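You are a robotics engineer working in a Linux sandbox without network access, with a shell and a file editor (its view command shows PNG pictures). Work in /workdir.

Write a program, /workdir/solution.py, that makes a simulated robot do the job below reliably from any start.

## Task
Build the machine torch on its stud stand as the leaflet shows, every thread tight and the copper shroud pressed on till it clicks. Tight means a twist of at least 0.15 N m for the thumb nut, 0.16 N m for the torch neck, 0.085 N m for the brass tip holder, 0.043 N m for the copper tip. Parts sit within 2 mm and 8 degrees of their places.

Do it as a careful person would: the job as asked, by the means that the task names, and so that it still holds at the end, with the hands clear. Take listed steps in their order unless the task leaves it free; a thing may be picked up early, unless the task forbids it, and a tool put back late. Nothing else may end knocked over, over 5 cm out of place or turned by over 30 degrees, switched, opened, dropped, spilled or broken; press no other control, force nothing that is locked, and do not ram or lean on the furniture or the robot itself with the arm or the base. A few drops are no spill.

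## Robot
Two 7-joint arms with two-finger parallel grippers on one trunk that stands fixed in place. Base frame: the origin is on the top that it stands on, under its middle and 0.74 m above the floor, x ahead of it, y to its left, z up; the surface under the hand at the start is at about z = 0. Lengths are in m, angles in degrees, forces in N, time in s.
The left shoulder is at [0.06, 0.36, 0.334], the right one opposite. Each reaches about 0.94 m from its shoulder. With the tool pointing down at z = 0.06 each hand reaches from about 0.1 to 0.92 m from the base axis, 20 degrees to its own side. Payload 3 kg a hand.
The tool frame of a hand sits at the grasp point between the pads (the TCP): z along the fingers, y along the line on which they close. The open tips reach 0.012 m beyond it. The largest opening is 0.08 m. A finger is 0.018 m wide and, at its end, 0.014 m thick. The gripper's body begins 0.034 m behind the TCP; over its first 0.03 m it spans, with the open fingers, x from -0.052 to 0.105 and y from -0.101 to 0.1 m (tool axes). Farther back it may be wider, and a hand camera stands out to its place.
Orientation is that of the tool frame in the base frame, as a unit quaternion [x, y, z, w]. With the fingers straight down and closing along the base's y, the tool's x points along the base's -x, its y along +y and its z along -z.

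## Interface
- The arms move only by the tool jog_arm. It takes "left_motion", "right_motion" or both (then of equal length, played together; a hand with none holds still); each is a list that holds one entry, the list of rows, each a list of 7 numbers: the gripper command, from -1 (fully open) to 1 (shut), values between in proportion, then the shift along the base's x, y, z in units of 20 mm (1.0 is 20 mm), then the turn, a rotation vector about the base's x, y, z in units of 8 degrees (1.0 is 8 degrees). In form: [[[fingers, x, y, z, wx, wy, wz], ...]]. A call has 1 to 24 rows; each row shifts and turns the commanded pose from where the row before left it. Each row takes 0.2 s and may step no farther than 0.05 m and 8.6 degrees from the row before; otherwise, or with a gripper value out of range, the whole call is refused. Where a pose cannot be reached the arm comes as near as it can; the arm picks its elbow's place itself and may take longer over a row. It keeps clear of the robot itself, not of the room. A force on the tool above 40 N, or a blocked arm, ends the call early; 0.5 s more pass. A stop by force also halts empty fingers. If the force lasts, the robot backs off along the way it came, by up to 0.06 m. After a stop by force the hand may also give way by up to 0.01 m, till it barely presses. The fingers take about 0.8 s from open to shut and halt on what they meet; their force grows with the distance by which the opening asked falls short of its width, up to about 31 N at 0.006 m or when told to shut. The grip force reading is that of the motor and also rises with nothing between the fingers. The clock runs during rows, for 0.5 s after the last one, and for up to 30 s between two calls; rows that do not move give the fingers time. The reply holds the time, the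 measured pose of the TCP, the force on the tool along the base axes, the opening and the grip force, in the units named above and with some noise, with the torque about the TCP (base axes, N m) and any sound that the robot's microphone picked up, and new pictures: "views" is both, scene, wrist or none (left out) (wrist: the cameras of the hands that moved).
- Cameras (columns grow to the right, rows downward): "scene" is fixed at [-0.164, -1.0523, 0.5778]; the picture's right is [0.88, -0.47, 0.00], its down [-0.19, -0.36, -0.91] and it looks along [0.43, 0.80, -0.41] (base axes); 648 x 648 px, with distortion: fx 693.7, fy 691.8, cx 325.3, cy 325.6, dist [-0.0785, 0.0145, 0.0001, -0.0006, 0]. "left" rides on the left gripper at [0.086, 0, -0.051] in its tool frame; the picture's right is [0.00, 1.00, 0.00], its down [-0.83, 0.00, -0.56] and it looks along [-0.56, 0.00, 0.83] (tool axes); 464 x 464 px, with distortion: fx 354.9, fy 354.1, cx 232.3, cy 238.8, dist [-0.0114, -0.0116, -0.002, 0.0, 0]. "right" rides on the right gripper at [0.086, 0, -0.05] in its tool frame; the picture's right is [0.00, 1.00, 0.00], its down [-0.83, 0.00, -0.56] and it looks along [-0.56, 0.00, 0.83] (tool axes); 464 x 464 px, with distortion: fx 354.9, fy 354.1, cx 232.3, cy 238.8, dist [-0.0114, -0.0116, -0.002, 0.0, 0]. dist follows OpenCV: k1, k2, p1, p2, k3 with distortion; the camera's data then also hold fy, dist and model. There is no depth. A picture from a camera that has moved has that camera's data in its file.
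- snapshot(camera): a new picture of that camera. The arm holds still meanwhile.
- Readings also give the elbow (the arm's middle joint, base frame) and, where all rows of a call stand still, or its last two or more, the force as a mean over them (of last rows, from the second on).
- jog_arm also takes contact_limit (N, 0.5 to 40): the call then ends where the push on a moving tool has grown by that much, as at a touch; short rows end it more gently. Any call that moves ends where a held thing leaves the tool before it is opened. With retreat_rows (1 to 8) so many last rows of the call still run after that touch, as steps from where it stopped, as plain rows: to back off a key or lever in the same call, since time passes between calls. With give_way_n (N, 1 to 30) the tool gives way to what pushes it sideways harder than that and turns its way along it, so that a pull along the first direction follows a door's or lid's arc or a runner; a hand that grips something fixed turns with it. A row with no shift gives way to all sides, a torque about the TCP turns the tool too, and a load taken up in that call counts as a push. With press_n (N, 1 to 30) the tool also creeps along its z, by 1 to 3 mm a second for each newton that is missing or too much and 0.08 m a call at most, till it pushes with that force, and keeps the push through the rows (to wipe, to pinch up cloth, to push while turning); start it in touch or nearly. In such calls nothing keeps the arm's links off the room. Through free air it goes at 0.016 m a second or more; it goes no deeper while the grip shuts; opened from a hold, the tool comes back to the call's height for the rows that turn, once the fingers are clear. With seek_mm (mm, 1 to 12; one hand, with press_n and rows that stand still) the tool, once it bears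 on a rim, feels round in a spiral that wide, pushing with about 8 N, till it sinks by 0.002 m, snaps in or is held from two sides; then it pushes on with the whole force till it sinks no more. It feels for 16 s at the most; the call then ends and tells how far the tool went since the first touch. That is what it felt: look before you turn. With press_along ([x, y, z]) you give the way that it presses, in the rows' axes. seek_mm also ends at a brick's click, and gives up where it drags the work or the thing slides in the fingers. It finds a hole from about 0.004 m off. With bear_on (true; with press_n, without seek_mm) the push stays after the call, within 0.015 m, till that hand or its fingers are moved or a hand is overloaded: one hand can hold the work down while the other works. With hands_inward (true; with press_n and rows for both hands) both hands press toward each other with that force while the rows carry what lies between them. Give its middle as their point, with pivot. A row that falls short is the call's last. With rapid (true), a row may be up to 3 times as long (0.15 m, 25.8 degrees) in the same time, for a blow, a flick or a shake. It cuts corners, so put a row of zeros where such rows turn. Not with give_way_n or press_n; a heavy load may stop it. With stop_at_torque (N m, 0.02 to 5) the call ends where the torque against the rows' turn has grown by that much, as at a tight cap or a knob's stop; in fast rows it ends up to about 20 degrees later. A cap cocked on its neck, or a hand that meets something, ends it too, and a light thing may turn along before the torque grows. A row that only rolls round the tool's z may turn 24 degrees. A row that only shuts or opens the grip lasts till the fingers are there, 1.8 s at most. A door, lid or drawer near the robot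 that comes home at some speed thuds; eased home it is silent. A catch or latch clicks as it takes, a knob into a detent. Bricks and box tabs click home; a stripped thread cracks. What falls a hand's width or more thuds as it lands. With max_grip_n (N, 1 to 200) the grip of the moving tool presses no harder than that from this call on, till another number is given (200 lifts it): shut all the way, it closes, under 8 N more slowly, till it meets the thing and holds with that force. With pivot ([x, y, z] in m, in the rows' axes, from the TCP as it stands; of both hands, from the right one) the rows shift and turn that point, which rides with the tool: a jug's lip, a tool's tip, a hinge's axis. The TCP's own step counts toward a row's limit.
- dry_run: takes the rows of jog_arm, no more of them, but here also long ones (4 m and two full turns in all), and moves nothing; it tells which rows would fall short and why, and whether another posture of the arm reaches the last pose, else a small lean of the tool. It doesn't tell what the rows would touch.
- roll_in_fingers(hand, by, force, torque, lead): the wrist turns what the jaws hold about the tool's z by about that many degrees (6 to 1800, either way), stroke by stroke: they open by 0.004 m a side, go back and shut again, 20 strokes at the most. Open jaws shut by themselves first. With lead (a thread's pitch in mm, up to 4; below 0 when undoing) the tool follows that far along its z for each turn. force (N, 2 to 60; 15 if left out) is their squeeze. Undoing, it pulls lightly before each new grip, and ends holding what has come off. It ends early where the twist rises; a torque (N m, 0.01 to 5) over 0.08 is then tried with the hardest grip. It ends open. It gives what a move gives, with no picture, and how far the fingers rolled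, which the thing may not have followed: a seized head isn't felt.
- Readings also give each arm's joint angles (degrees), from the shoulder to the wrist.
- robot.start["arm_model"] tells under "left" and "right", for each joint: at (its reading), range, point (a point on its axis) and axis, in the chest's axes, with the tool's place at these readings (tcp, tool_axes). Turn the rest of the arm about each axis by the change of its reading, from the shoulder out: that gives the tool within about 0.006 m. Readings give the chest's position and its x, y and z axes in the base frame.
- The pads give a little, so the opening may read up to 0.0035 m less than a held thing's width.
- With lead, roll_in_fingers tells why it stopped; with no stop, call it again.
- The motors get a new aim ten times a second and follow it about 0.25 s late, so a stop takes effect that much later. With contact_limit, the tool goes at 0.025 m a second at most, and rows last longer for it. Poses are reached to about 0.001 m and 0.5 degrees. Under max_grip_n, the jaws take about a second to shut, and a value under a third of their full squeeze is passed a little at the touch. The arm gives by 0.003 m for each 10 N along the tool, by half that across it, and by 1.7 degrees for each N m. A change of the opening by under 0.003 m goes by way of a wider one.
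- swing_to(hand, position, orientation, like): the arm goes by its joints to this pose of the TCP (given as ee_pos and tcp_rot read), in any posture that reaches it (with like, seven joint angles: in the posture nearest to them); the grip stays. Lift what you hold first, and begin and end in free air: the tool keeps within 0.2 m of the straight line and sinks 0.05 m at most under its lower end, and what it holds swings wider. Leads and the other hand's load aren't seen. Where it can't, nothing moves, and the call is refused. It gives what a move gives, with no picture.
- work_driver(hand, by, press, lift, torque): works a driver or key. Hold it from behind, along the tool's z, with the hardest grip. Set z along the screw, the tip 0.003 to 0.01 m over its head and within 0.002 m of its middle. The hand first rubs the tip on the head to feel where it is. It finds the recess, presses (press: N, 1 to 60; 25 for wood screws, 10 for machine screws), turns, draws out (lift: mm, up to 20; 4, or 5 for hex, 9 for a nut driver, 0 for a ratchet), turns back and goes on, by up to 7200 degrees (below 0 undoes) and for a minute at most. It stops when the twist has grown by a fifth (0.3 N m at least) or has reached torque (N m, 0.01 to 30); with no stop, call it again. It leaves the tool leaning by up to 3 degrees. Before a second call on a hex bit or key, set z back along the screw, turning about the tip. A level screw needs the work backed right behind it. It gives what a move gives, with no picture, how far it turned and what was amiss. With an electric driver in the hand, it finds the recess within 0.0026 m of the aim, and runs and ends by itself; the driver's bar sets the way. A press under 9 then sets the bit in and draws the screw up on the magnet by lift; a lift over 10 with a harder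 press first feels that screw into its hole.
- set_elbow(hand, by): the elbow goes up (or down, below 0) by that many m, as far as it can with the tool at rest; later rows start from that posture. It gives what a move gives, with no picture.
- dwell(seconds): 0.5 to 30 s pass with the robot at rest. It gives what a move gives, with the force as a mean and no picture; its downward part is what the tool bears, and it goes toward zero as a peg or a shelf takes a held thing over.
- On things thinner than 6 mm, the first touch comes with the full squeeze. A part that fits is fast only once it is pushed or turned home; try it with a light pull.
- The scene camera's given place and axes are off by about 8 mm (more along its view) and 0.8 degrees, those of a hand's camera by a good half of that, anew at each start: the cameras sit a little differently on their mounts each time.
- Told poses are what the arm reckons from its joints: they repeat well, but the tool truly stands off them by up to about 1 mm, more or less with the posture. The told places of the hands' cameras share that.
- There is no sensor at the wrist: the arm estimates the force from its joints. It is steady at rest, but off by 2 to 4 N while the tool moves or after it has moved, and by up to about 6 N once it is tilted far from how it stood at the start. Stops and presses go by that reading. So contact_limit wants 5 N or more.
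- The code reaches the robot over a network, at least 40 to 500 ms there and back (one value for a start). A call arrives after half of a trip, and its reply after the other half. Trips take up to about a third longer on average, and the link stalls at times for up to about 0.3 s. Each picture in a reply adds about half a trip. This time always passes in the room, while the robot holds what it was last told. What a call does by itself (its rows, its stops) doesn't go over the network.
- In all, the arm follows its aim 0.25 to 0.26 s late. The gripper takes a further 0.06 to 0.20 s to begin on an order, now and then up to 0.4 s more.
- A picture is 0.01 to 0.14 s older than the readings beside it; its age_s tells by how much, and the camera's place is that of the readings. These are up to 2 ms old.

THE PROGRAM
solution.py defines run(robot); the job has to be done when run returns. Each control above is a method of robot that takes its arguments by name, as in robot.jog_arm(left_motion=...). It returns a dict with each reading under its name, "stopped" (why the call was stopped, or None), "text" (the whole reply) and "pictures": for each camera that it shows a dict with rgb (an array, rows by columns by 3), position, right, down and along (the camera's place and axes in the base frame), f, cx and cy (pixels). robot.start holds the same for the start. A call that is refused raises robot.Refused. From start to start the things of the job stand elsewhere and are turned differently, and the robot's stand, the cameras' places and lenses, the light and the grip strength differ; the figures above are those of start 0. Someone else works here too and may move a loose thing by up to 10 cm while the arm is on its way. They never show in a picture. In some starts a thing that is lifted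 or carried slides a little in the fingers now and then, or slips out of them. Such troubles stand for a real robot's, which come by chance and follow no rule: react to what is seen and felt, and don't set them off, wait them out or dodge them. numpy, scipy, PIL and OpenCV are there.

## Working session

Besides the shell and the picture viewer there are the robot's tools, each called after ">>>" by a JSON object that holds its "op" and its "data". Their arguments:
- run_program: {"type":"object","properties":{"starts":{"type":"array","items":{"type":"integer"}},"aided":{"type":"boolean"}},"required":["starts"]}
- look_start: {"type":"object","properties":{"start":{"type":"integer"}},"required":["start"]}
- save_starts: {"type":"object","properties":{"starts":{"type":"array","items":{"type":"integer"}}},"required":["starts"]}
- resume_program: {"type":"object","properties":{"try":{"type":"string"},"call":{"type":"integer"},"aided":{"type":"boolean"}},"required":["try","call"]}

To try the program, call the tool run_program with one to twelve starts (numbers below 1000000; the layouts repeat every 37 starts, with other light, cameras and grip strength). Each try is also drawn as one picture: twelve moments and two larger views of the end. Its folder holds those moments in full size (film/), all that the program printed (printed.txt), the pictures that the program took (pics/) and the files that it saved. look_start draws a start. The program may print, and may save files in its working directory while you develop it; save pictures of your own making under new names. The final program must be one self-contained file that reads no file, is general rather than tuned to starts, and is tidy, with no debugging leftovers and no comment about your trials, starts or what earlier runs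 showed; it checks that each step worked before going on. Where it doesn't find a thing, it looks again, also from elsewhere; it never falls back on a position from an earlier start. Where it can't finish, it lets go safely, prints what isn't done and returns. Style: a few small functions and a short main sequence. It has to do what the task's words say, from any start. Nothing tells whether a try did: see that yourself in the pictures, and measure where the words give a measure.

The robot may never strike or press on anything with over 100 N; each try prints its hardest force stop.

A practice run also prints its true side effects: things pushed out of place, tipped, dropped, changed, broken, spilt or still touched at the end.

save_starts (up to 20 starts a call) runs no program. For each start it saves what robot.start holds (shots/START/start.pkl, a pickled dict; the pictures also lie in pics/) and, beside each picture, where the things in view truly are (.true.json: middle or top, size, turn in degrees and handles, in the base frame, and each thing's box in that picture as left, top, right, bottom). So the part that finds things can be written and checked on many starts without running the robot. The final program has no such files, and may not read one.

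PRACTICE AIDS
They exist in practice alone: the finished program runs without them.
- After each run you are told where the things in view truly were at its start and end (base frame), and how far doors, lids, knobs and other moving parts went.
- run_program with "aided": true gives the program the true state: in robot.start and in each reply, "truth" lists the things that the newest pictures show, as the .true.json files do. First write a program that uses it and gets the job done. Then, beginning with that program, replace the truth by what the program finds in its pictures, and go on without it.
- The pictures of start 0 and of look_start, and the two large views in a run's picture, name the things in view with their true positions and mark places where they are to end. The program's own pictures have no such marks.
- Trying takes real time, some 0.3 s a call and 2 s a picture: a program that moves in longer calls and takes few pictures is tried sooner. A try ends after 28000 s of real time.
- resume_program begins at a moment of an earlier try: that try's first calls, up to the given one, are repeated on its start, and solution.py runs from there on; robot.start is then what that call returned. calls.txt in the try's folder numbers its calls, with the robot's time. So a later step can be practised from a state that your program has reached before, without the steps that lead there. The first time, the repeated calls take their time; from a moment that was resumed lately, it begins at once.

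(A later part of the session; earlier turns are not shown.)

```bash
cd /workdir; cat src/e_eyes.py src/f_plan.py
```

```text
# ------------------------------------------------------------------ looking

CAMERA = frame([0.0861, 0, -0.0501], [-0.5626, 0, 0.8267], [0, 1, 0])   # in the tool frame


def sight(bearing, dip):
    return heading(bearing) * math.cos(math.radians(dip)) - UP * math.sin(math.radians(dip))


def viewpoint(target, bearing, dip, distance, roll=0):
    """The tool pose whose camera looks at the target along that bearing and dip."""
    along = sight(bearing, dip)
    return frame(target - distance * along, along, turn(along, roll) @ heading(bearing + 90)) @ inv(CAMERA)


def look(arm):
    """A picture of the arm's camera, with the robot's own parts masked."""
    view = View(arm.cell.call("snapshot", camera=arm.side)["pictures"][arm.side], arm)
    bodies = [each.body(each.q, each.gap, each.T) for each in arm.cell.arms]
    P = np.vstack([middles[0] for middles, _ in bodies] + [POST_BALLS[:, :3]])
    radii = np.concatenate([radii for _, radii in bodies] + [POST_BALLS[:, 3]])
    local = apply(inv(view.T), P)
    for i in np.argsort(-local[:, 2]):
        (x, y, depth), radius = local[i], radii[i]
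        if depth > 1.3 * radius and max(abs(x), abs(y)) < 0.7 * depth + radius:
            centre = view.project(P[i]).round().astype(int).tolist()
            cv2.circle(view.robot, centre, round((radius + MM) * view.focal[0] / depth), round(depth / MM), -1)
    return view


def marks(view):
    """Rays (camera frame) and descriptors of the marks of print in the view."""
    green = cv2.GaussianBlur(view.rgb[..., 1].astype(np.float32), (0, 0), 0.7)
    grey = np.clip(green * 150 / np.percentile(green, 90), 0, 255).astype(np.uint8)
    points, descriptors = cv2.SIFT_create(contrastThreshold=0.02, enable_precise_upscale=True).detectAndCompute(
        grey, (view.robot == 9999).astype(np.uint8))
    if len(points) < 2:
        return np.zeros((0, 3)), np.zeros((0, 128), np.float32)
    return view.rays([p.pt for p in points]), descriptors


def shared_marks(a, b):
    """Rays of the marks on one plane that both views show."""
    pairs = [(m[0].queryIdx, m[0].trainIdx) for m in cv2.BFMatcher().knnMatch(a[1], b[1], k=2)
             if len(m) == 2 and m[0].distance < 0.75 * m[1].distance]
    if len(pairs) < 20:
        return np.zeros((2, 0, 3))
    rays = np.array([a[0][[i for i, _ in pairs]], b[0][[j for _, j in pairs]]])
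    good = cv2.findHomography(rays[0, :, :2].copy(), rays[1, :, :2].copy(), cv2.RANSAC, 1 / 355)[1][:, 0] > 0
    return rays[:, good & (good.sum() >= 18)]


def solve_print(views, matches, arms):
    """Corrects the cameras' mounts so that the print lies on one plane in all views. Gives its points and normal."""
    def on_plane(x):
        mounts = {arm: nudged(np.eye(4), x[6 * k:6 * k + 6]) for k, arm in enumerate(arms)}
        cameras = [view.told @ mounts[view.arm] for view in views]
        points, errors = [], [x[:12] / np.tile(np.repeat([0.01, 0.02], 3), 2)]
        for i, j, (a, b) in matches:
            rays, eye = a @ cameras[i][:3, :3].T, cameras[i][:3, 3]
            points.append(eye + rays * ((1 - eye @ x[12:]) / (rays @ x[12:]))[:, None])
            seen = apply(inv(cameras[j]), points[-1])
            errors.append(355 * (seen[:, :2] / seen[:, 2:] - b[:, :2]).ravel() * min(1, 6 / math.sqrt(len(a))))
        return np.concatenate(errors), np.vstack(points), mounts

    x = least_squares(lambda x: on_plane(x)[0], np.r_[np.zeros(12), 1.9, 0, -1], loss="soft_l1", x_scale="jac").x
    _, points, mounts = on_plane(x)
    for arm in arms:
        arm.mount = mounts[arm]
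    for view in views:
        view.T = view.told @ view.arm.mount
    return points, unit(x[12:])


def read_leaflet(cell):
    """Both cameras look at the leaflet from all round: that tells how they sit on the hands, and where it stands."""
    views, found, matches = [], [], []
    target = np.array([0.58, 0.0, 0.12])
    for arm in cell.arms:
        arm.other.make_room(target)
        outward = np.sign(arm.foot[1])
        for bearing, dip, distance, roll, aside in ((0, 40, 0.42, 0, 0), (-25, 40, 0.40, 70, 0), (10, 45, 0.27, 0, 0.08),
                                                    (-35, 45, 0.30, -70, -0.08), (0, 50, 0.26, 90, -0.08),
                                                    (20, 40, 0.38, -90, 0.05), (-10, 62, 0.3, 180, 0)):
            goals = [viewpoint(target + [0, aside * outward, 0], bearing * outward, dip + more, distance + back, roll * outward)
                     for more in (0, 10, 20) for back in (0, 0.05, 0.1)]
            if arm.go_to_any(goals, np.arange(9) / 2) is None:
                continue
            views.append(look(arm))
            found.append(marks(views[-1]))
            matches += [(len(found) - 1, j, shared_marks(found[-1], found[j])) for j in range(len(found) - 1)]
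            matches = [match for match in matches if match[2].size]
            if len(views) <= 3 and matches:
                rays = matches[-1][2][0] @ views[matches[-1][0]].T[:3, :3].T
                eye = views[matches[-1][0]].eye
                target[1] = np.median(eye[1] + rays[:, 1] * (target[0] - eye[0]) / rays[:, 0])
    if any(sum(views[i].arm is arm for i, _, _ in matches) < 4 for arm in cell.arms):
        raise Failed("the leaflet is not in sight")
    points, normal = solve_print(views, matches, cell.arms)
    across = unit(np.cross(UP, normal))
    middle = np.median(points, axis=0)
    middle += across * (np.percentile(points @ across, [0.5, 99.5]).mean() - middle @ across)
    slope = np.cross(normal, across)
    return Thing("leaflet", frame(middle + slope * (0.13 - middle[2]) / slope[2], normal, slope))


def table_colour(views):
    """The commonest colour in the views."""
    rgb = np.concatenate([view.rgb[:340:4, ::4].reshape(-1, 3) for view in views]) + 1.0
    colour = np.median(rgb, axis=0)
    for tolerance in (0.3, 0.15, 0.1, 0.07):
        off = np.log(rgb / colour)
        colour = np.median(rgb[(np.ptp(off, axis=1) < tolerance) & (np.abs(off[:, 1]) < 0.4)], axis=0)
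    return colour


def look_at(arm, target, bearing, dip, distance):
    """A view of the target from about that side, as a list; empty if the arm finds no place for it."""
    options = grid(np.array([0, -25, 25]), np.array([0, -12, 12]), np.array([0, 0.04]), np.arange(0, 360, 45))
    goals = [viewpoint(target, bearing + b, dip + d, distance + back, roll) for b, d, back, roll in options]
    return [] if arm.go_to_any(goals, np.abs(options) @ [0.04, 0.08, 20, 0]) is None else [look(arm)]


def survey(cell, offset=0.0):
    """Pictures of the whole table top, in two rows."""
    stops = [(0.39, y, 0) for y in (0.08, 0.24, 0.4, 0.56)] + [(0.22, y, 180) for y in (0.64, 0.48, 0.32, 0.16, 0)]
    views = []
    for arm in sorted(cell.arms, key=lambda arm: -arm.q[0]):
        arm.other.make_room(arm.foot * 0.2 + 0.3 * X)
        own = [view for x, y, bearing in stops
               for view in look_at(arm, np.array([x, y * np.sign(arm.foot[1]) + offset, 0.01]), bearing, 66, 0.29)]
        arm.white = table_colour(own) if arm.white is None else arm.white
        views += own
    return views


def look_across(arm):
    """A view with the hand rolled to one side, as a list; empty if there is no room for that."""
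    q, aim = arm.q, arm.aim
    for degrees in (80, -80, 45, -45):
        aside = q + degrees * np.eye(7)[6]
        if arm.chain.slack(aside) > 4 and arm.margin(aside)[0] > -0.014 and arm.leg_is_clear(q, aside) and arm.travel(aside):
            view = look(arm)
            arm.travel(q)
            arm.slide(aim)
            return [view]
    return []


def views_round(cell, point, distance, count=2, others=()):
    """Pictures of the point from different sides, taken by the arm that is best placed for it."""
    options = grid(np.arange(0, 360, 30), np.array([54, 66, 78]), np.array([0, 0.04, 0.12]), np.array([0, 180]))
    goals = np.array([viewpoint(point, bearing, dip, distance + back, roll) for bearing, dip, back, roll in options])
    probes = point + 0.01 * np.vstack([np.eye(3), -np.eye(3)[:2]])
    costs = options @ [0, 0.04, 25, 0.005] + [6 * hidden(probes, (goal @ CAMERA)[:3, 3], others).mean() for goal in goals]
    views, free = [], np.ones(len(options), bool)
    for arm in sorted(cell.arms, key=lambda arm: arm.unease(point)):
        arm.other.make_room(point)
        while len(views) < count and (k := arm.go_to_any(goals[free], costs[free])) is not None:
            views.append(look(arm))
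            free &= np.abs((options[:, 0] - options[free][k, 0] + 180) % 360 - 180) > 75
        if len(views) == count:
            break
    return views


def refresh(cell, views, target=None):
    """Brings what is known of the loose parts up to date with the views."""
    for thing in sorted(cell.loose, key=lambda thing: thing is not target):
        others = cell.around(thing)
        middles = [thing.T @ pose(thing.shape.middle)]
        if thing is target:
            middles += list(climb(thing.kind, thing.middle, [(view, view.unexplained(others)) for view in views], others))
        elif sum(view.outline(thing, others)[-1] > 0.6 for view in views) < 2:
            continue
        seen = settle_on(thing.kind, middles, views, others)
        note('   refresh', thing.kind, thing is target, round(seen.score, 2), (seen.middle * 1000).round(1), ((seen.middle - thing.middle) * 1000).round(1), round(angle(seen.axis, UP)), off_truth(cell, seen))
        if seen.score > (SURE if thing is target else LIKELY):
            thing.T, thing.score = seen.T, seen.score
        else:
            cell.things.remove(thing)
            cell.mistaken.append(thing)
            cell.last_seen = thing.middle * [1, 1, 0]
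    take_stock(views, cell.things, cell.mistaken)


def inspect(cell, thing):
    """Measures a loose part from close by."""
    views = views_round(cell, thing.middle, 0.145 + thing.shape.size, 2, cell.around(thing))
    if len(views) < 2:
        raise Mishap(f"no hand gets a view of the {thing.kind}")
    refresh(cell, views, thing)
    if thing not in cell.things:
        raise Mishap(f"the {thing.kind} is not where it was")


def find(cell, kind):
    """A loose part of that kind. If none is known, it is looked for: where one went missing, then everywhere."""
    for offset in (None, 0.08, -0.04, 0.0):
        if any(thing.kind == kind for thing in cell.loose):
            break
        if offset is not None:
            refresh(cell, survey(cell, offset))
        elif cell.last_seen is not None:
            refresh(cell, views_round(cell, cell.last_seen, 0.3, 3))
    found = [thing for thing in cell.loose if thing.kind == kind]
    if not found:
        raise Failed(f"no {kind} is in sight")
    return max(found, key=lambda thing: thing.score)

# ------------------------------------------------------------------ planning

DOWN = np.diag([-1.0, 1, -1])   # the axes of a tool that points down
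STANDOFF = 0.075                # from here a hand goes straight to a part
HOLD = np.dtype([("T", float, (4, 4)), ("width", float), ("pitch", float), ("cost", float)])   # T: the tool in the part's frame


def opening_for(kind):
    return SHAPES[kind].width + 9 * MM


def backed(tools, by):
    return tools @ pose([0, 0, -by])


def tilt_of(tools):
    return np.degrees(np.arccos(np.clip(-tools[..., 2, 2], -1, 1)))


def band_holds(shape, band):
    """The ways to hold a part by one of its solids."""
    step = max(1, round((band.z1 - band.z0) / MM / 8)) * MM
    asides = np.array([0, -14, 14, -30, 30] if band.a else [0, -5, 5] if band.r0 < 6 * MM else [0, -4, 4]) * MM
    pitch, x, z = grid(np.arange(-170, 181, 10), asides, np.arange(band.z0 - 3 * MM, band.z1 + 4 * MM, step)).T
    T = backed(pose(np.column_stack([x, 0 * x, z]), turn(Y, pitch) @ DOWN), 4 * MM)
    line = np.arange(band.z0 + 0.25 * MM, band.z1, 0.5 * MM)
    on_pad = (line[:, None] * UP + (np.clip(x, -band.a, band.a)[:, None] * X - T[:, :3, 3])[:, None]) @ T[:, :3, :3]
    inside = np.minimum(9 * MM - np.abs(on_pad[..., 0]), 10 * MM - np.abs(on_pad[..., 2] - 2 * MM))
    touch = np.clip(inside / (3 * MM), 0, 1)
    length = touch.sum(1) / 2   # mm of the band that lie well on the pads
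    lever = np.hypot(touch @ line / np.maximum(touch.sum(1), 1) - shape.height / 2, x * (band.a > 0))
    width = 2 * (band.b + band.r0)
    cost = np.maximum(0, 12 - length) / 6 + lever / 0.04 + 2 * (1 - width / shape.width) + np.abs(x) * 100 * (band.a == 0)
    hand = gripper_balls(width)
    P = apply(T, hand[:, :3])
    margins = np.where(hand[:, 3] > 0.01, 4 * MM, -0.5 * MM)
    clear = (shape.distance(P) - hand[:, 3] > margins).all(1) & (length > 3.5)
    for wider in (solid for solid in shape.solids if solid.b + solid.r0 > band.b + band.r0 + MM):
        clear &= (wider.distance(P) - hand[:, 3]).min(1) > 1.5 * MM
    return np.array(list(zip(T, [width] * len(T), pitch, cost)), HOLD)[clear]


@lru_cache(maxsize=None)
def holds(kind):
    shape = SHAPES[kind]
    bands = [s for s in shape.solids if s.r0 == s.r1 and s.x == 0 and (s.a > 0) == (kind in PLATES) and s.r0 > 4 * MM]
    return np.sort(np.concatenate([band_holds(shape, band) for band in bands]), order="cost")


def symmetries(kind):
    """The turns about its middle that leave a part as it is."""
    shape = SHAPES[kind]
    yaws = turn(UP, np.arange(0, 360, 180 if kind in PLATES else 15 if shape.round else 60))
    R = np.concatenate([yaws, yaws @ turn(X, 180)]) if kind in TWO_ENDED else yaws
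    return pose(shape.middle, R) @ pose(-shape.middle)


def hand_room(cell, tools, opening, skip):
    """What speaks against the open hand going to each of the tool poses; infinite where it has no room."""
    cost = np.zeros(len(tools))
    for back, least, weight in ((0, 0.4, 0.1), (7, 1, 0.25), (18, 1.5, 0.1), (35, 2, 0.05), (55, 2, 0.05)):
        left = np.flatnonzero(np.isfinite(cost))
        if len(left):
            gap = cell.hand_gap(backed(tools[left], back * MM), opening, skip, 6 * MM) / MM
            cost[left] += np.where(gap < least, np.inf, weight * (6 - gap))
    return cost


def reachable(cell, arms, tools, starts, costs, opening, skip):
    """Those tool poses that have room and are in reach, the best first: (cost, index, arm, posture at its start)."""
    order = np.argsort(costs)[:min(np.isfinite(costs).sum(), 4000)]
    pool = []
    for some in np.split(order, [n for n in (100, 300, 700, 1500, 2500) if n < len(order)]):
        room = hand_room(cell, tools[some], opening, skip)
        ceiling = costs[some].max(initial=0) + 3
        some, room = some[np.isfinite(room)], room[np.isfinite(room)]
        for arm in arms if len(some) else ():
            index, Q, effort = arm.ways_in(tools[some], starts[some], opening)
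            pool += zip(costs[some[index]] + room[index] + effort, some[index], [arm] * len(Q), Q)
        pool.sort(key=lambda way: way[0])
        while pool and pool[0][0] < ceiling:
            yield pool.pop(0)
    yield from pool


def awkwardness(tools):
    """What speaks against setting a part down with the tool at these slants."""
    tilt = tilt_of(tools)
    return np.where(tilt > 100, np.inf, np.minimum(tilt / 12, 2 + tilt / 90))


def placing_holds(cell, kind, options, seats, skip):
    """Those holds by which the part can be set down on one of the seats, with that in their cost."""
    tools = (seats[::1 + len(seats) // 13, None] @ options["T"]).reshape(-1, 4, 4)
    cost = awkwardness(tools)
    cost[cost < np.inf] += hand_room(cell, tools[cost < np.inf], opening_for(kind), skip)
    options = options.copy()
    options["cost"] += cost.reshape(-1, max(len(options), 1)).min(0, initial=np.inf)
    return np.sort(options[np.isfinite(options["cost"])], order="cost")


def taking_holds(cell, kind, seats, skip=()):
    """The best few holds of each pitch for a hand that takes the part over to set it on one of the seats."""
    options = placing_holds(cell, kind, holds(kind)[tilt_of(seats[0] @ holds(kind)["T"]) < 35], seats, skip)
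    rank = np.array([(options["pitch"][:i] == pitch).sum() for i, pitch in enumerate(options["pitch"])])
    return options[np.argsort(rank + 0.1 * options["cost"])[:40]]


def clear_height(cell, seat, kind):
    """How far above the seat a part is clear of the things round it."""
    near = [thing for thing in cell.things if thing.distance(seat[None, :3, 3], 0.2)[0] < SHAPES[kind].radius + 0.05]
    bottom = Thing(kind, seat).box[0][2]
    return max([0] + [thing.box[1][2] - bottom for thing in near if thing.kind in PARTS + FIXTURES]) + 0.022


def lookout(tools, height):
    """Where a tool waits, over its place, so that its camera sees the place."""
    return shifted(tools, height * UP - 0.05 * np.sin(np.radians(tilt_of(tools)))[..., None] ** 2 * tools[..., :3, 2])


def ways_to_put(arm, load, seats, skip=(), count=5):
    """Ways to set down a part that is held like the load, the best first: (posture at the lookout, seat)."""
    tools = seats @ inv(load.T)
    starts = lookout(tools, clear_height(arm.cell, seats[0], load.kind))
    ways = reachable(arm.cell, [arm], tools, starts, awkwardness(tools) + arm.cell.whim(len(tools)), opening_for(load.kind), skip)
    return [(posture, seats[k]) for _, (_, k, _, posture) in zip(range(count), ways)]


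def hands_gap(giver, giver_opening, takers, taker_opening):
    """The gap between one hand and another, for each pose of the other."""
    a, b = (gripper_balls(opening).astype(np.float32) for opening in (giver_opening, taker_opening))
    return ball_gap(apply((inv(giver) @ takers).astype(np.float32), b[:, :3]), b[:, 3], a[:, :3], a[:, 3])


def partners(kind, giver, options):
    """Those holds (with T in the part's frame) by which one hand can take the part from another, and their turns."""
    opening, S = opening_for(kind), symmetries(kind)
    turns, index = np.repeat(S, len(options), 0), np.tile(np.arange(len(options)), len(S))
    takers = options[index]
    for giver_back, taker_back in ((0, 0), (0, 10), (10, 0), (0, 25), (25, 0), (0, 50)):
        gap = hands_gap(backed(giver, giver_back * MM), opening, backed(turns @ takers["T"], taker_back * MM), opening)
        takers["cost"] += np.maximum(0, 6 * MM - gap) * 100
        takers, turns = takers[gap > 1.5 * MM], turns[gap > 1.5 * MM]
        if not len(takers):
            break
    order = np.argsort(takers["cost"])
    return takers[order], turns[order]


def plan_pick(cell, thing, seats, skip):
    """The best way to take up the part, for the seats if any: (cost, arm, posture, the part's pose turned to suit, hold)."""
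    kind, poses = thing.kind, thing.T @ symmetries(thing.kind)
    options = holds(kind)[(tilt_of(poses[:, None] @ holds(kind)["T"]) < 50).any(0)]
    direct, takers = options, options[:0]
    if seats is not None:
        direct, takers = placing_holds(cell, kind, options, seats, skip), taking_holds(cell, kind, seats, skip)
        options["cost"] += takers["cost"].min(initial=np.inf) + 6
        options = np.concatenate([direct, options])

    @lru_cache(maxsize=None)
    def leads_on(arm, h):
        if h >= len(direct):
            return len(partners(kind, options["T"][h], takers)[0])
        return seats is None or ways_to_put(arm, Thing(kind, inv(options["T"][h])), seats, skip, 1)

    tools = (poses[:, None] @ options["T"]).reshape(-1, 4, 4)
    costs = np.tile(options["cost"], len(poses)) + (tilt_of(tools) / 30) ** 2 + cell.whim(len(tools))
    costs[(tilt_of(tools) > 50) | (apply(tools, [[-0.009, 0, 0.012], [0.009, 0, 0.012]])[..., 2].min(1) < 0)] = np.inf
    for cost, k, arm, posture in reachable(cell, cell.arms, tools, backed(tools, STANDOFF), costs, opening_for(kind), skip):
        s, h = divmod(k, len(options))
        if leads_on(arm, h):
            return cost, arm, posture, poses[s], options[h]
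        if leads_on.cache_info().currsize > 100:
            break
    return None


def meetings(giver, between, count=150):
    """Poses of the giving tool, all over the space between the arms, with the taking tool at between from it."""
    rng, toward = np.random.default_rng(0), unit(giver.other.foot - giver.foot)
    spread = angle(UP, between[:3, 2])
    points = rng.uniform([0.24, -0.14, 0.16], [0.42, 0.14, 0.34], (count, 3))
    normal = unit(np.cross(UP, between[:3, 2]) + 1e-6 * X)
    own = np.column_stack([np.cross(normal, UP), normal, UP])
    R = (turn(UP, rng.uniform(-50, 50, count)) @ turn(toward, rng.uniform(-25, 25, count))
         @ turn(np.cross(toward, UP), spread * rng.uniform(0.4, 0.9, count)) @ frame(0 * UP, -UP, -toward)[:3, :3] @ own.T)
    return pose(points, R)


def plan_handover(giver, seats):
    """Ways for the other hand to take the load, the best first: (postures of giver and taker, the load turned, hold)."""
    cell, taker, kind = giver.cell, giver.other, giver.load.kind
    options, turns = partners(kind, inv(giver.load.T), taking_holds(cell, kind, seats))
    ways = []
    for hold, load in list(zip(options, giver.load.T @ turns))[:12]:
        between = load @ hold["T"]
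        tools = meetings(giver, between, 60)
        index, QA = giver.chain.postures(tools)
        keep = giver.margin(QA, taker.rest(tools[0, :3, 3])) > 0 if len(QA) else []
        index, QA = index[keep], QA[keep]
        for i, QB, effort in zip(*taker.ways_in(tools @ between, backed(tools @ between, STANDOFF), opening_for(kind))):
            for qa in QA[index == i]:
                cost = hold["cost"] + effort + giver.effort(qa[None])[0] + tools[i, 2, 3] * 6 + tilt_of(tools[i] @ between) / 40
                ways.append((cost, qa, QB, load, hold))
        if len(ways) > 100:
            break
    for _, qa, qb, load, hold in sorted(ways, key=lambda way: way[0])[:60]:
        if taker.margin(qb, qa)[0] > 0:
            yield qa, qb, load, hold


def in_the_way(cell, thing, margin):
    """The loose parts that come nearer than the margin to the thing on its way up."""
    P = apply(thing.T, thing.shape.skin) + np.array([3, 7, 13, 22, 35])[:, None, None] * MM * UP
    return [other for other in cell.loose if other is not thing and other.distance(P).min() < margin]


def free_seats(cell, thing):
    """Poses in which the part, slanted as it is, can rest on the table or a board, well clear of everything."""
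    radius = np.linalg.norm((apply(thing.T, thing.shape.corners) - thing.middle)[:, :2], axis=1).max()
    ys = [other.T[1, 3] for other in cell.things]
    xs, ys = np.arange(0.08, 0.58, 0.004), np.arange(min(ys + [-0.44]), max(ys + [0.44]), 0.004)
    points = grid(xs, ys, np.array([6, 16, 24, 36, 50]) * MM).reshape(len(xs), len(ys), 5, 3)
    filled = cell.distance(points, [thing], 0.004) < 0.002
    on_board = filled[..., 0] & (cell.distance(points[..., 0, :], [t for t in cell.things if "board" not in t.kind]) < -0.002)
    room = np.array([cv2.distanceTransform(np.pad(mask & ~filled[..., 1:].any(-1), 1).astype(np.uint8), cv2.DIST_L2, 5)[1:-1, 1:-1]
                     for mask in (~filled[..., 0], on_board)]) * 0.004 - radius
    level = points[..., 0, :] * [1, 1, 0]
    cost = np.linalg.norm(level - thing.middle, axis=-1) * 3 + np.maximum(0, 0.035 - room) * 150
    for point, reach in [(cell.built[0].T[:3, 3], 0.14 + radius)] + [(arm.foot, 0.24) for arm in cell.arms]:
        cost += np.maximum(0, reach - np.linalg.norm(level - point, axis=-1)) * 100
    cost += np.maximum(0, level[..., 0] - 0.44) * 50 + np.where(room < 4 * MM, np.inf, 0) + cell.whim(cost.size).reshape(cost.shape)
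    floor, i, j = np.unravel_index(cost.argmin(), cost.shape)
    spot = level[i, j] + (floor * 12 * MM - thing.box[0][2]) * UP
    return pose(spot, turn(UP, np.arange(0, 360, 30))) @ shifted(thing.T, -thing.middle * [1, 1, 0])
```

```bash
cd /workdir; cat src/g_work.py
```

```text
# ------------------------------------------------------------------ handling

STILL = [[1, 0, 0, 0, 0, 0, 0]] * 2   # rows in which a hand that holds something stands still
FIRM = 31                             # N


@dataclass
class Place:
    """Where a part is to go: its seats, how far above them it begins to go on and ends, and the thing under them."""
    seats: np.ndarray
    entry: float = 0.0
    base: Thing = None


def squeeze(kind):
    return FIRM if kind in PLATES + LONG_PARTS else 16 if kind == "insulator ring" else 25


def home_in(arm, thing, hold, others):
    """From the standoff, measures the part on the way in, and brings the open fingers round it."""
    level = angle(thing.axis, UP) % 90 < 0.1 or angle(thing.axis, UP) % 90 > 89.9
    spread = (1.5, 1.5, 1) + (0.001 if level else 1.5,) * 2 + (3,)
    known = replace(thing)
    arm.slide(backed(thing.T @ hold, STANDOFF))
    views = look_across(arm)
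    for back in (STANDOFF, 0.03):
        if back < STANDOFF:
            arm.slide(backed(thing.T @ hold, back))
        views.append(look(arm))
        seen = track(known, views, spread, others)
        note('   home_in', round(seen.score, 2), round(rate(seen, views[-1:], others), 2), ((seen.middle - known.middle) * 1000).round(1), turn_of(seen.T[:3, :3] @ known.T[:3, :3].T).round(1), off_truth(arm.cell, seen))
        if rate(seen, views[-1:], others) < LIKELY * min(1, views[-1].outline(seen, others)[-1] / 0.6):
            raise Mishap(f"the {thing.kind} is not where it was")
        thing.T = seen.T
    arm.slide(backed(thing.T @ hold, 0.012), contact_limit=10)
    arm.slide(thing.T @ hold, contact_limit=8)
    if apart(arm.T, thing.T @ hold)[0] > 2 * MM:
        raise Mishap(f"the fingers do not get round the {thing.kind}")
    return views


def grip(arm, thing, width):
    """Shuts the fingers on the part, which is the arm's load from then on."""
    arm.set_fingers(0, max_grip_n=squeeze(thing.kind))
    if not width - 3.5 * MM < arm.gap < width + 2.5 * MM:
        arm.set_fingers(opening_for(thing.kind))
        raise Mishap(f"the fingers did not shut on the {thing.kind}")
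    arm.load = Thing(thing.kind, inv(arm.T) @ thing.T)
    arm.load.T[1, 3] -= arm.load.middle[1]


def check_grip(arm, view, pushed=False):
    """Measures how the load sits in the fingers. It slides up or down; that it has turned needs a push or clear signs."""
    known, pads = arm.carried[0], arm.T @ pose([0, 0, 6 * MM])
    x, _, z = 0.05 + 3 * np.abs(pads[2, :3])
    yaw, others = 0.001 if known.shape.round else 0.5, arm.cell.around(known)
    slid = track(known, [view], (x, 0.5, z, 0.05, 0.1, yaw), others, pads)
    turned = track(known, [view], (x + 0.5, 0.5, z + 0.5, 0.5, 8, yaw), others, pads)
    seen = turned if turned.score > slid.score * (1.15 if pushed else 1.4) else slid
    note('   check_grip', round(slid.score, 2), round(turned.score, 2), ((slid.middle - known.middle) @ pads[:3, :3] * 1000).round(1), ((turned.middle - known.middle) @ pads[:3, :3] * 1000).round(1), (turn_of(turned.T[:3, :3] @ known.T[:3, :3].T) @ pads[:3, :3]).round(1)[1], 'TURNED' * (seen is turned), off_truth(arm.cell, seen))
    if seen.score < LIKELY * min(1, view.outline(seen, others)[-1] / 0.6):
        raise Mishap(f"the {known.kind} has shifted in the fingers")
    if seen is slid and np.abs((seen.middle - known.middle) @ pads[:3, [0, 2]]).max() < 1.5 * MM:
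        seen = fit(known, [view], (0.03, 0.4, 0.03, 0.05, 0.1, yaw), others, pads)
    arm.load.T = inv(arm.T) @ seen.T


def lift(arm):
    """Raises the load till it is clear of what it stood on or between."""
    cell, held = arm.cell, arm.carried[0]
    rises = np.arange(0.015, 0.13, 0.005)
    gaps = cell.distance(apply(held.T, held.shape.skin) + rises[:, None, None] * UP).min(1)
    arm.slide(shifted(arm.T, rises[np.argmax(gaps > 0.012)] * UP), speed=0.4)
    arm.back_off(0.03)
    check_grip(arm, look(arm))


def let_go(arm):
    """Opens the fingers and draws the hand back. Gives the part that it held."""
    thing, arm.load = arm.carried[0], None
    arm.set_fingers(opening_for(thing.kind))
    arm.back_off(0.015, speed=0.3)
    arm.back_off(0.045)
    return thing


def pick(cell, thing, plan):
    _, arm, posture, thing.T, hold = plan
    note('PICK', thing.kind, arm.side, round(plan[0], 1), hold["pitch"], (hold["T"][:3, 3] * 1000).round(1), round(float(tilt_of(thing.T @ hold["T"]))))
    arm.other.make_room(thing.middle)
    arm.set_fingers(opening_for(thing.kind))
    if not arm.travel(posture):
        raise Mishap(f"the hand finds no way to the {thing.kind}")
    home_in(arm, thing, hold["T"], cell.around(thing))
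    grip(arm, thing, hold["width"])
    cell.things.remove(thing)
    lift(arm)
    return arm


def hand_over(giver, seats):
    """Passes the load to the other hand, which takes it so that it can go on the seats."""
    taker, kind = giver.other, giver.load.kind
    taker.set_fingers(opening_for(kind))
    for (giver_q, taker_q, giver.load.T, hold), _ in zip(plan_handover(giver, seats), range(6)):
        note('HANDOVER', giver_q.round(), taker_q.round(), hold["pitch"], (hold["T"][:3, 3] * 1000).round(1))
        taker.make_room(giver.chain.forward(giver_q)[0][0, :3, 3])
        if giver.travel(giver_q) and taker.travel(taker_q):
            break
    else:
        raise Mishap(f"the hands find no way to pass the {kind} on")
    check_grip(giver, look(giver))
    thing = giver.carried[0]
    home_in(taker, thing, hold["T"], [])
    grip(taker, thing, hold["width"])
    let_go(giver)
    taker.back_off(0.03)
    giver.make_room(seats[0, :3, 3])
    check_grip(taker, look(taker))
    return taker


def aim(arm, place, seat):
    """Brings the load over the seat, measuring both by the camera. Gives the seat as this hand sees it."""
    cell, base, seen = arm.cell, place.base, seat
    high = clear_height(cell, seat, arm.load.kind)
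    arm.slide(lookout(seat @ inv(arm.load.T), high))
    views = look_across(arm) if base else []
    for heights in ([high, place.entry + 0.006], [place.entry + 0.003]):
        views.append(look(arm))
        check_grip(arm, views[-1])
        if base:
            found = track(base, views, (1.2, 1.2, 0.8, 0.001, 0.001, 0.001 if base.shape.round else 0.5), cell.around(base))
            note('   aim', len(views), round(found.score, 2), ((found.middle - base.middle) * 1000).round(1), turn_of(found.T[:3, :3] @ base.T[:3, :3].T).round(2))
            seen = found.T @ inv(base.T) @ seat
        for height in heights:
            arm.slide(shifted(seen, height * UP) @ inv(arm.load.T))
    return seen


def lower(arm, seat, entry):
    """Lowers the load till it meets something; if that is a rim, feels for the hole. Tells whether it is down."""
    def height():
        return arm.carried[0].T[2, 3] - seat[2, 3]

    enough = np.clip(entry / 2, 1.7 * MM, 3 * MM) if entry else 4 * MM
    arm.slide(shifted(seat, -2.5 * MM * UP) @ inv(arm.load.T), speed=0.08, contact_limit=6)
    note('   lower', round(height() * 1000, 1), 'of', round(entry * 1000, 1), ((arm.carried[0].T[:2, 3] - seat[:2, 3]) * 1000).round(1))
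    for _ in range(2 if entry else 0):
        if height() > enough:
            arm.jog(STILL, press_n=8, seek_mm=3, press_along=[0, 0, -1])
            check_grip(arm, look(arm), pushed=True)
            note('   sought', round(height() * 1000, 1), ((arm.carried[0].T[:2, 3] - seat[:2, 3]) * 1000).round(1))
            if angle(arm.carried[0].axis, seat[:3, 2]) > 6:
                return False
        if enough < height() < entry - 3 * MM:
            arm.slide(shifted(arm.T, -(height() + 2 * MM) * UP), speed=0.08, contact_limit=12)
            note('   lower', round(height() * 1000, 1))
    return height() < enough


def put(arm, place):
    """Brings the load onto its place, by way of the other hand if need be. Gives the arm that holds it, and the seat."""
    ways = ways_to_put(arm, arm.load, place.seats)
    if not ways:
        arm = hand_over(arm, place.seats)
        ways = ways_to_put(arm, arm.load, place.seats)
    arm.other.make_room(place.seats[0, :3, 3])
    seat = next((seat for posture, seat in ways if arm.travel(posture)), None)
    if seat is None:
        raise Mishap(f"the hand finds no way to set the {arm.load.kind} down")
    note('PUT', arm.load.kind, arm.side, arm.q.round())
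    for _ in range(3):
        seen = aim(arm, place, seat)
        if lower(arm, seen, place.entry):
            return arm, seen
        rise = clear_height(arm.cell, seat, arm.load.kind) + seat[2, 3] - arm.carried[0].T[2, 3]
        arm.slide(shifted(arm.T, rise * UP), speed=0.3)
    raise Mishap(f"the {arm.load.kind} does not go on")


def blockers(cell, thing, seats):
    """The loose parts that keep this one from going to the seats, and else a plan to pick it."""
    found = in_the_way(cell, thing, -MM) + ([] if seats is None else in_the_way(cell, Thing(thing.kind, seats[0]), 4 * MM))
    found = [other for other in found if other is not thing]
    plan = None if found else plan_pick(cell, thing, seats, [thing])
    if found or plan:
        return found, plan
    places = np.array([thing.middle] + ([] if seats is None else [seats[0, :3, 3]]))
    near = sorted((other for other in cell.loose if other is not thing),
                  key=lambda other: other.distance(places, 0.2).min() - other.box[1][2] / 2)
    for count in (1, 2, 4):
        if plan_pick(cell, thing, seats, [thing] + near[:count]):
            return near[:count][::-1], None
    raise Mishap(f"the hands have no room for the {thing.kind}")


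def fetch(cell, thing, seats=None, waiting=()):
    """Takes the part up for the seats, after setting aside what is in its way. Gives the arm that holds it."""
    for _ in range(5):
        inspect(cell, thing)
        found, plan = blockers(cell, thing, seats)
        if plan:
            return pick(cell, thing, plan)
        found = [other for other in found if other not in waiting]
        if not found:
            break
        note('ASIDE', found[0].kind, found[0].middle.round(3))
        put_away(fetch(cell, found[0], None, (*waiting, thing)))
    raise Mishap(f"the {thing.kind} is shut in")


def put_away(arm):
    """Sets the load down on a free spot, level if the hand can do that."""
    cell, kind = arm.cell, arm.load.kind
    hanging = Thing(kind, pose(arm.T[:3, 3], DOWN) @ arm.load.T)
    for resting in (levelled(hanging), hanging):
        seats = free_seats(cell, resting)
        arm.other.make_room(seats[0, :3, 3])
        for posture, seat in ways_to_put(arm, arm.load, seats):
            if arm.travel(posture):
                arm.slide(shifted(seat, 0.012 * UP) @ inv(arm.load.T), speed=0.5, contact_limit=8)
                lower(arm, seat, 0)
                cell.things.append(replace(let_go(arm), score=LIKELY))
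                return
    raise Mishap(f"the {arm.side} hand finds no place to lay the {kind} down")
```

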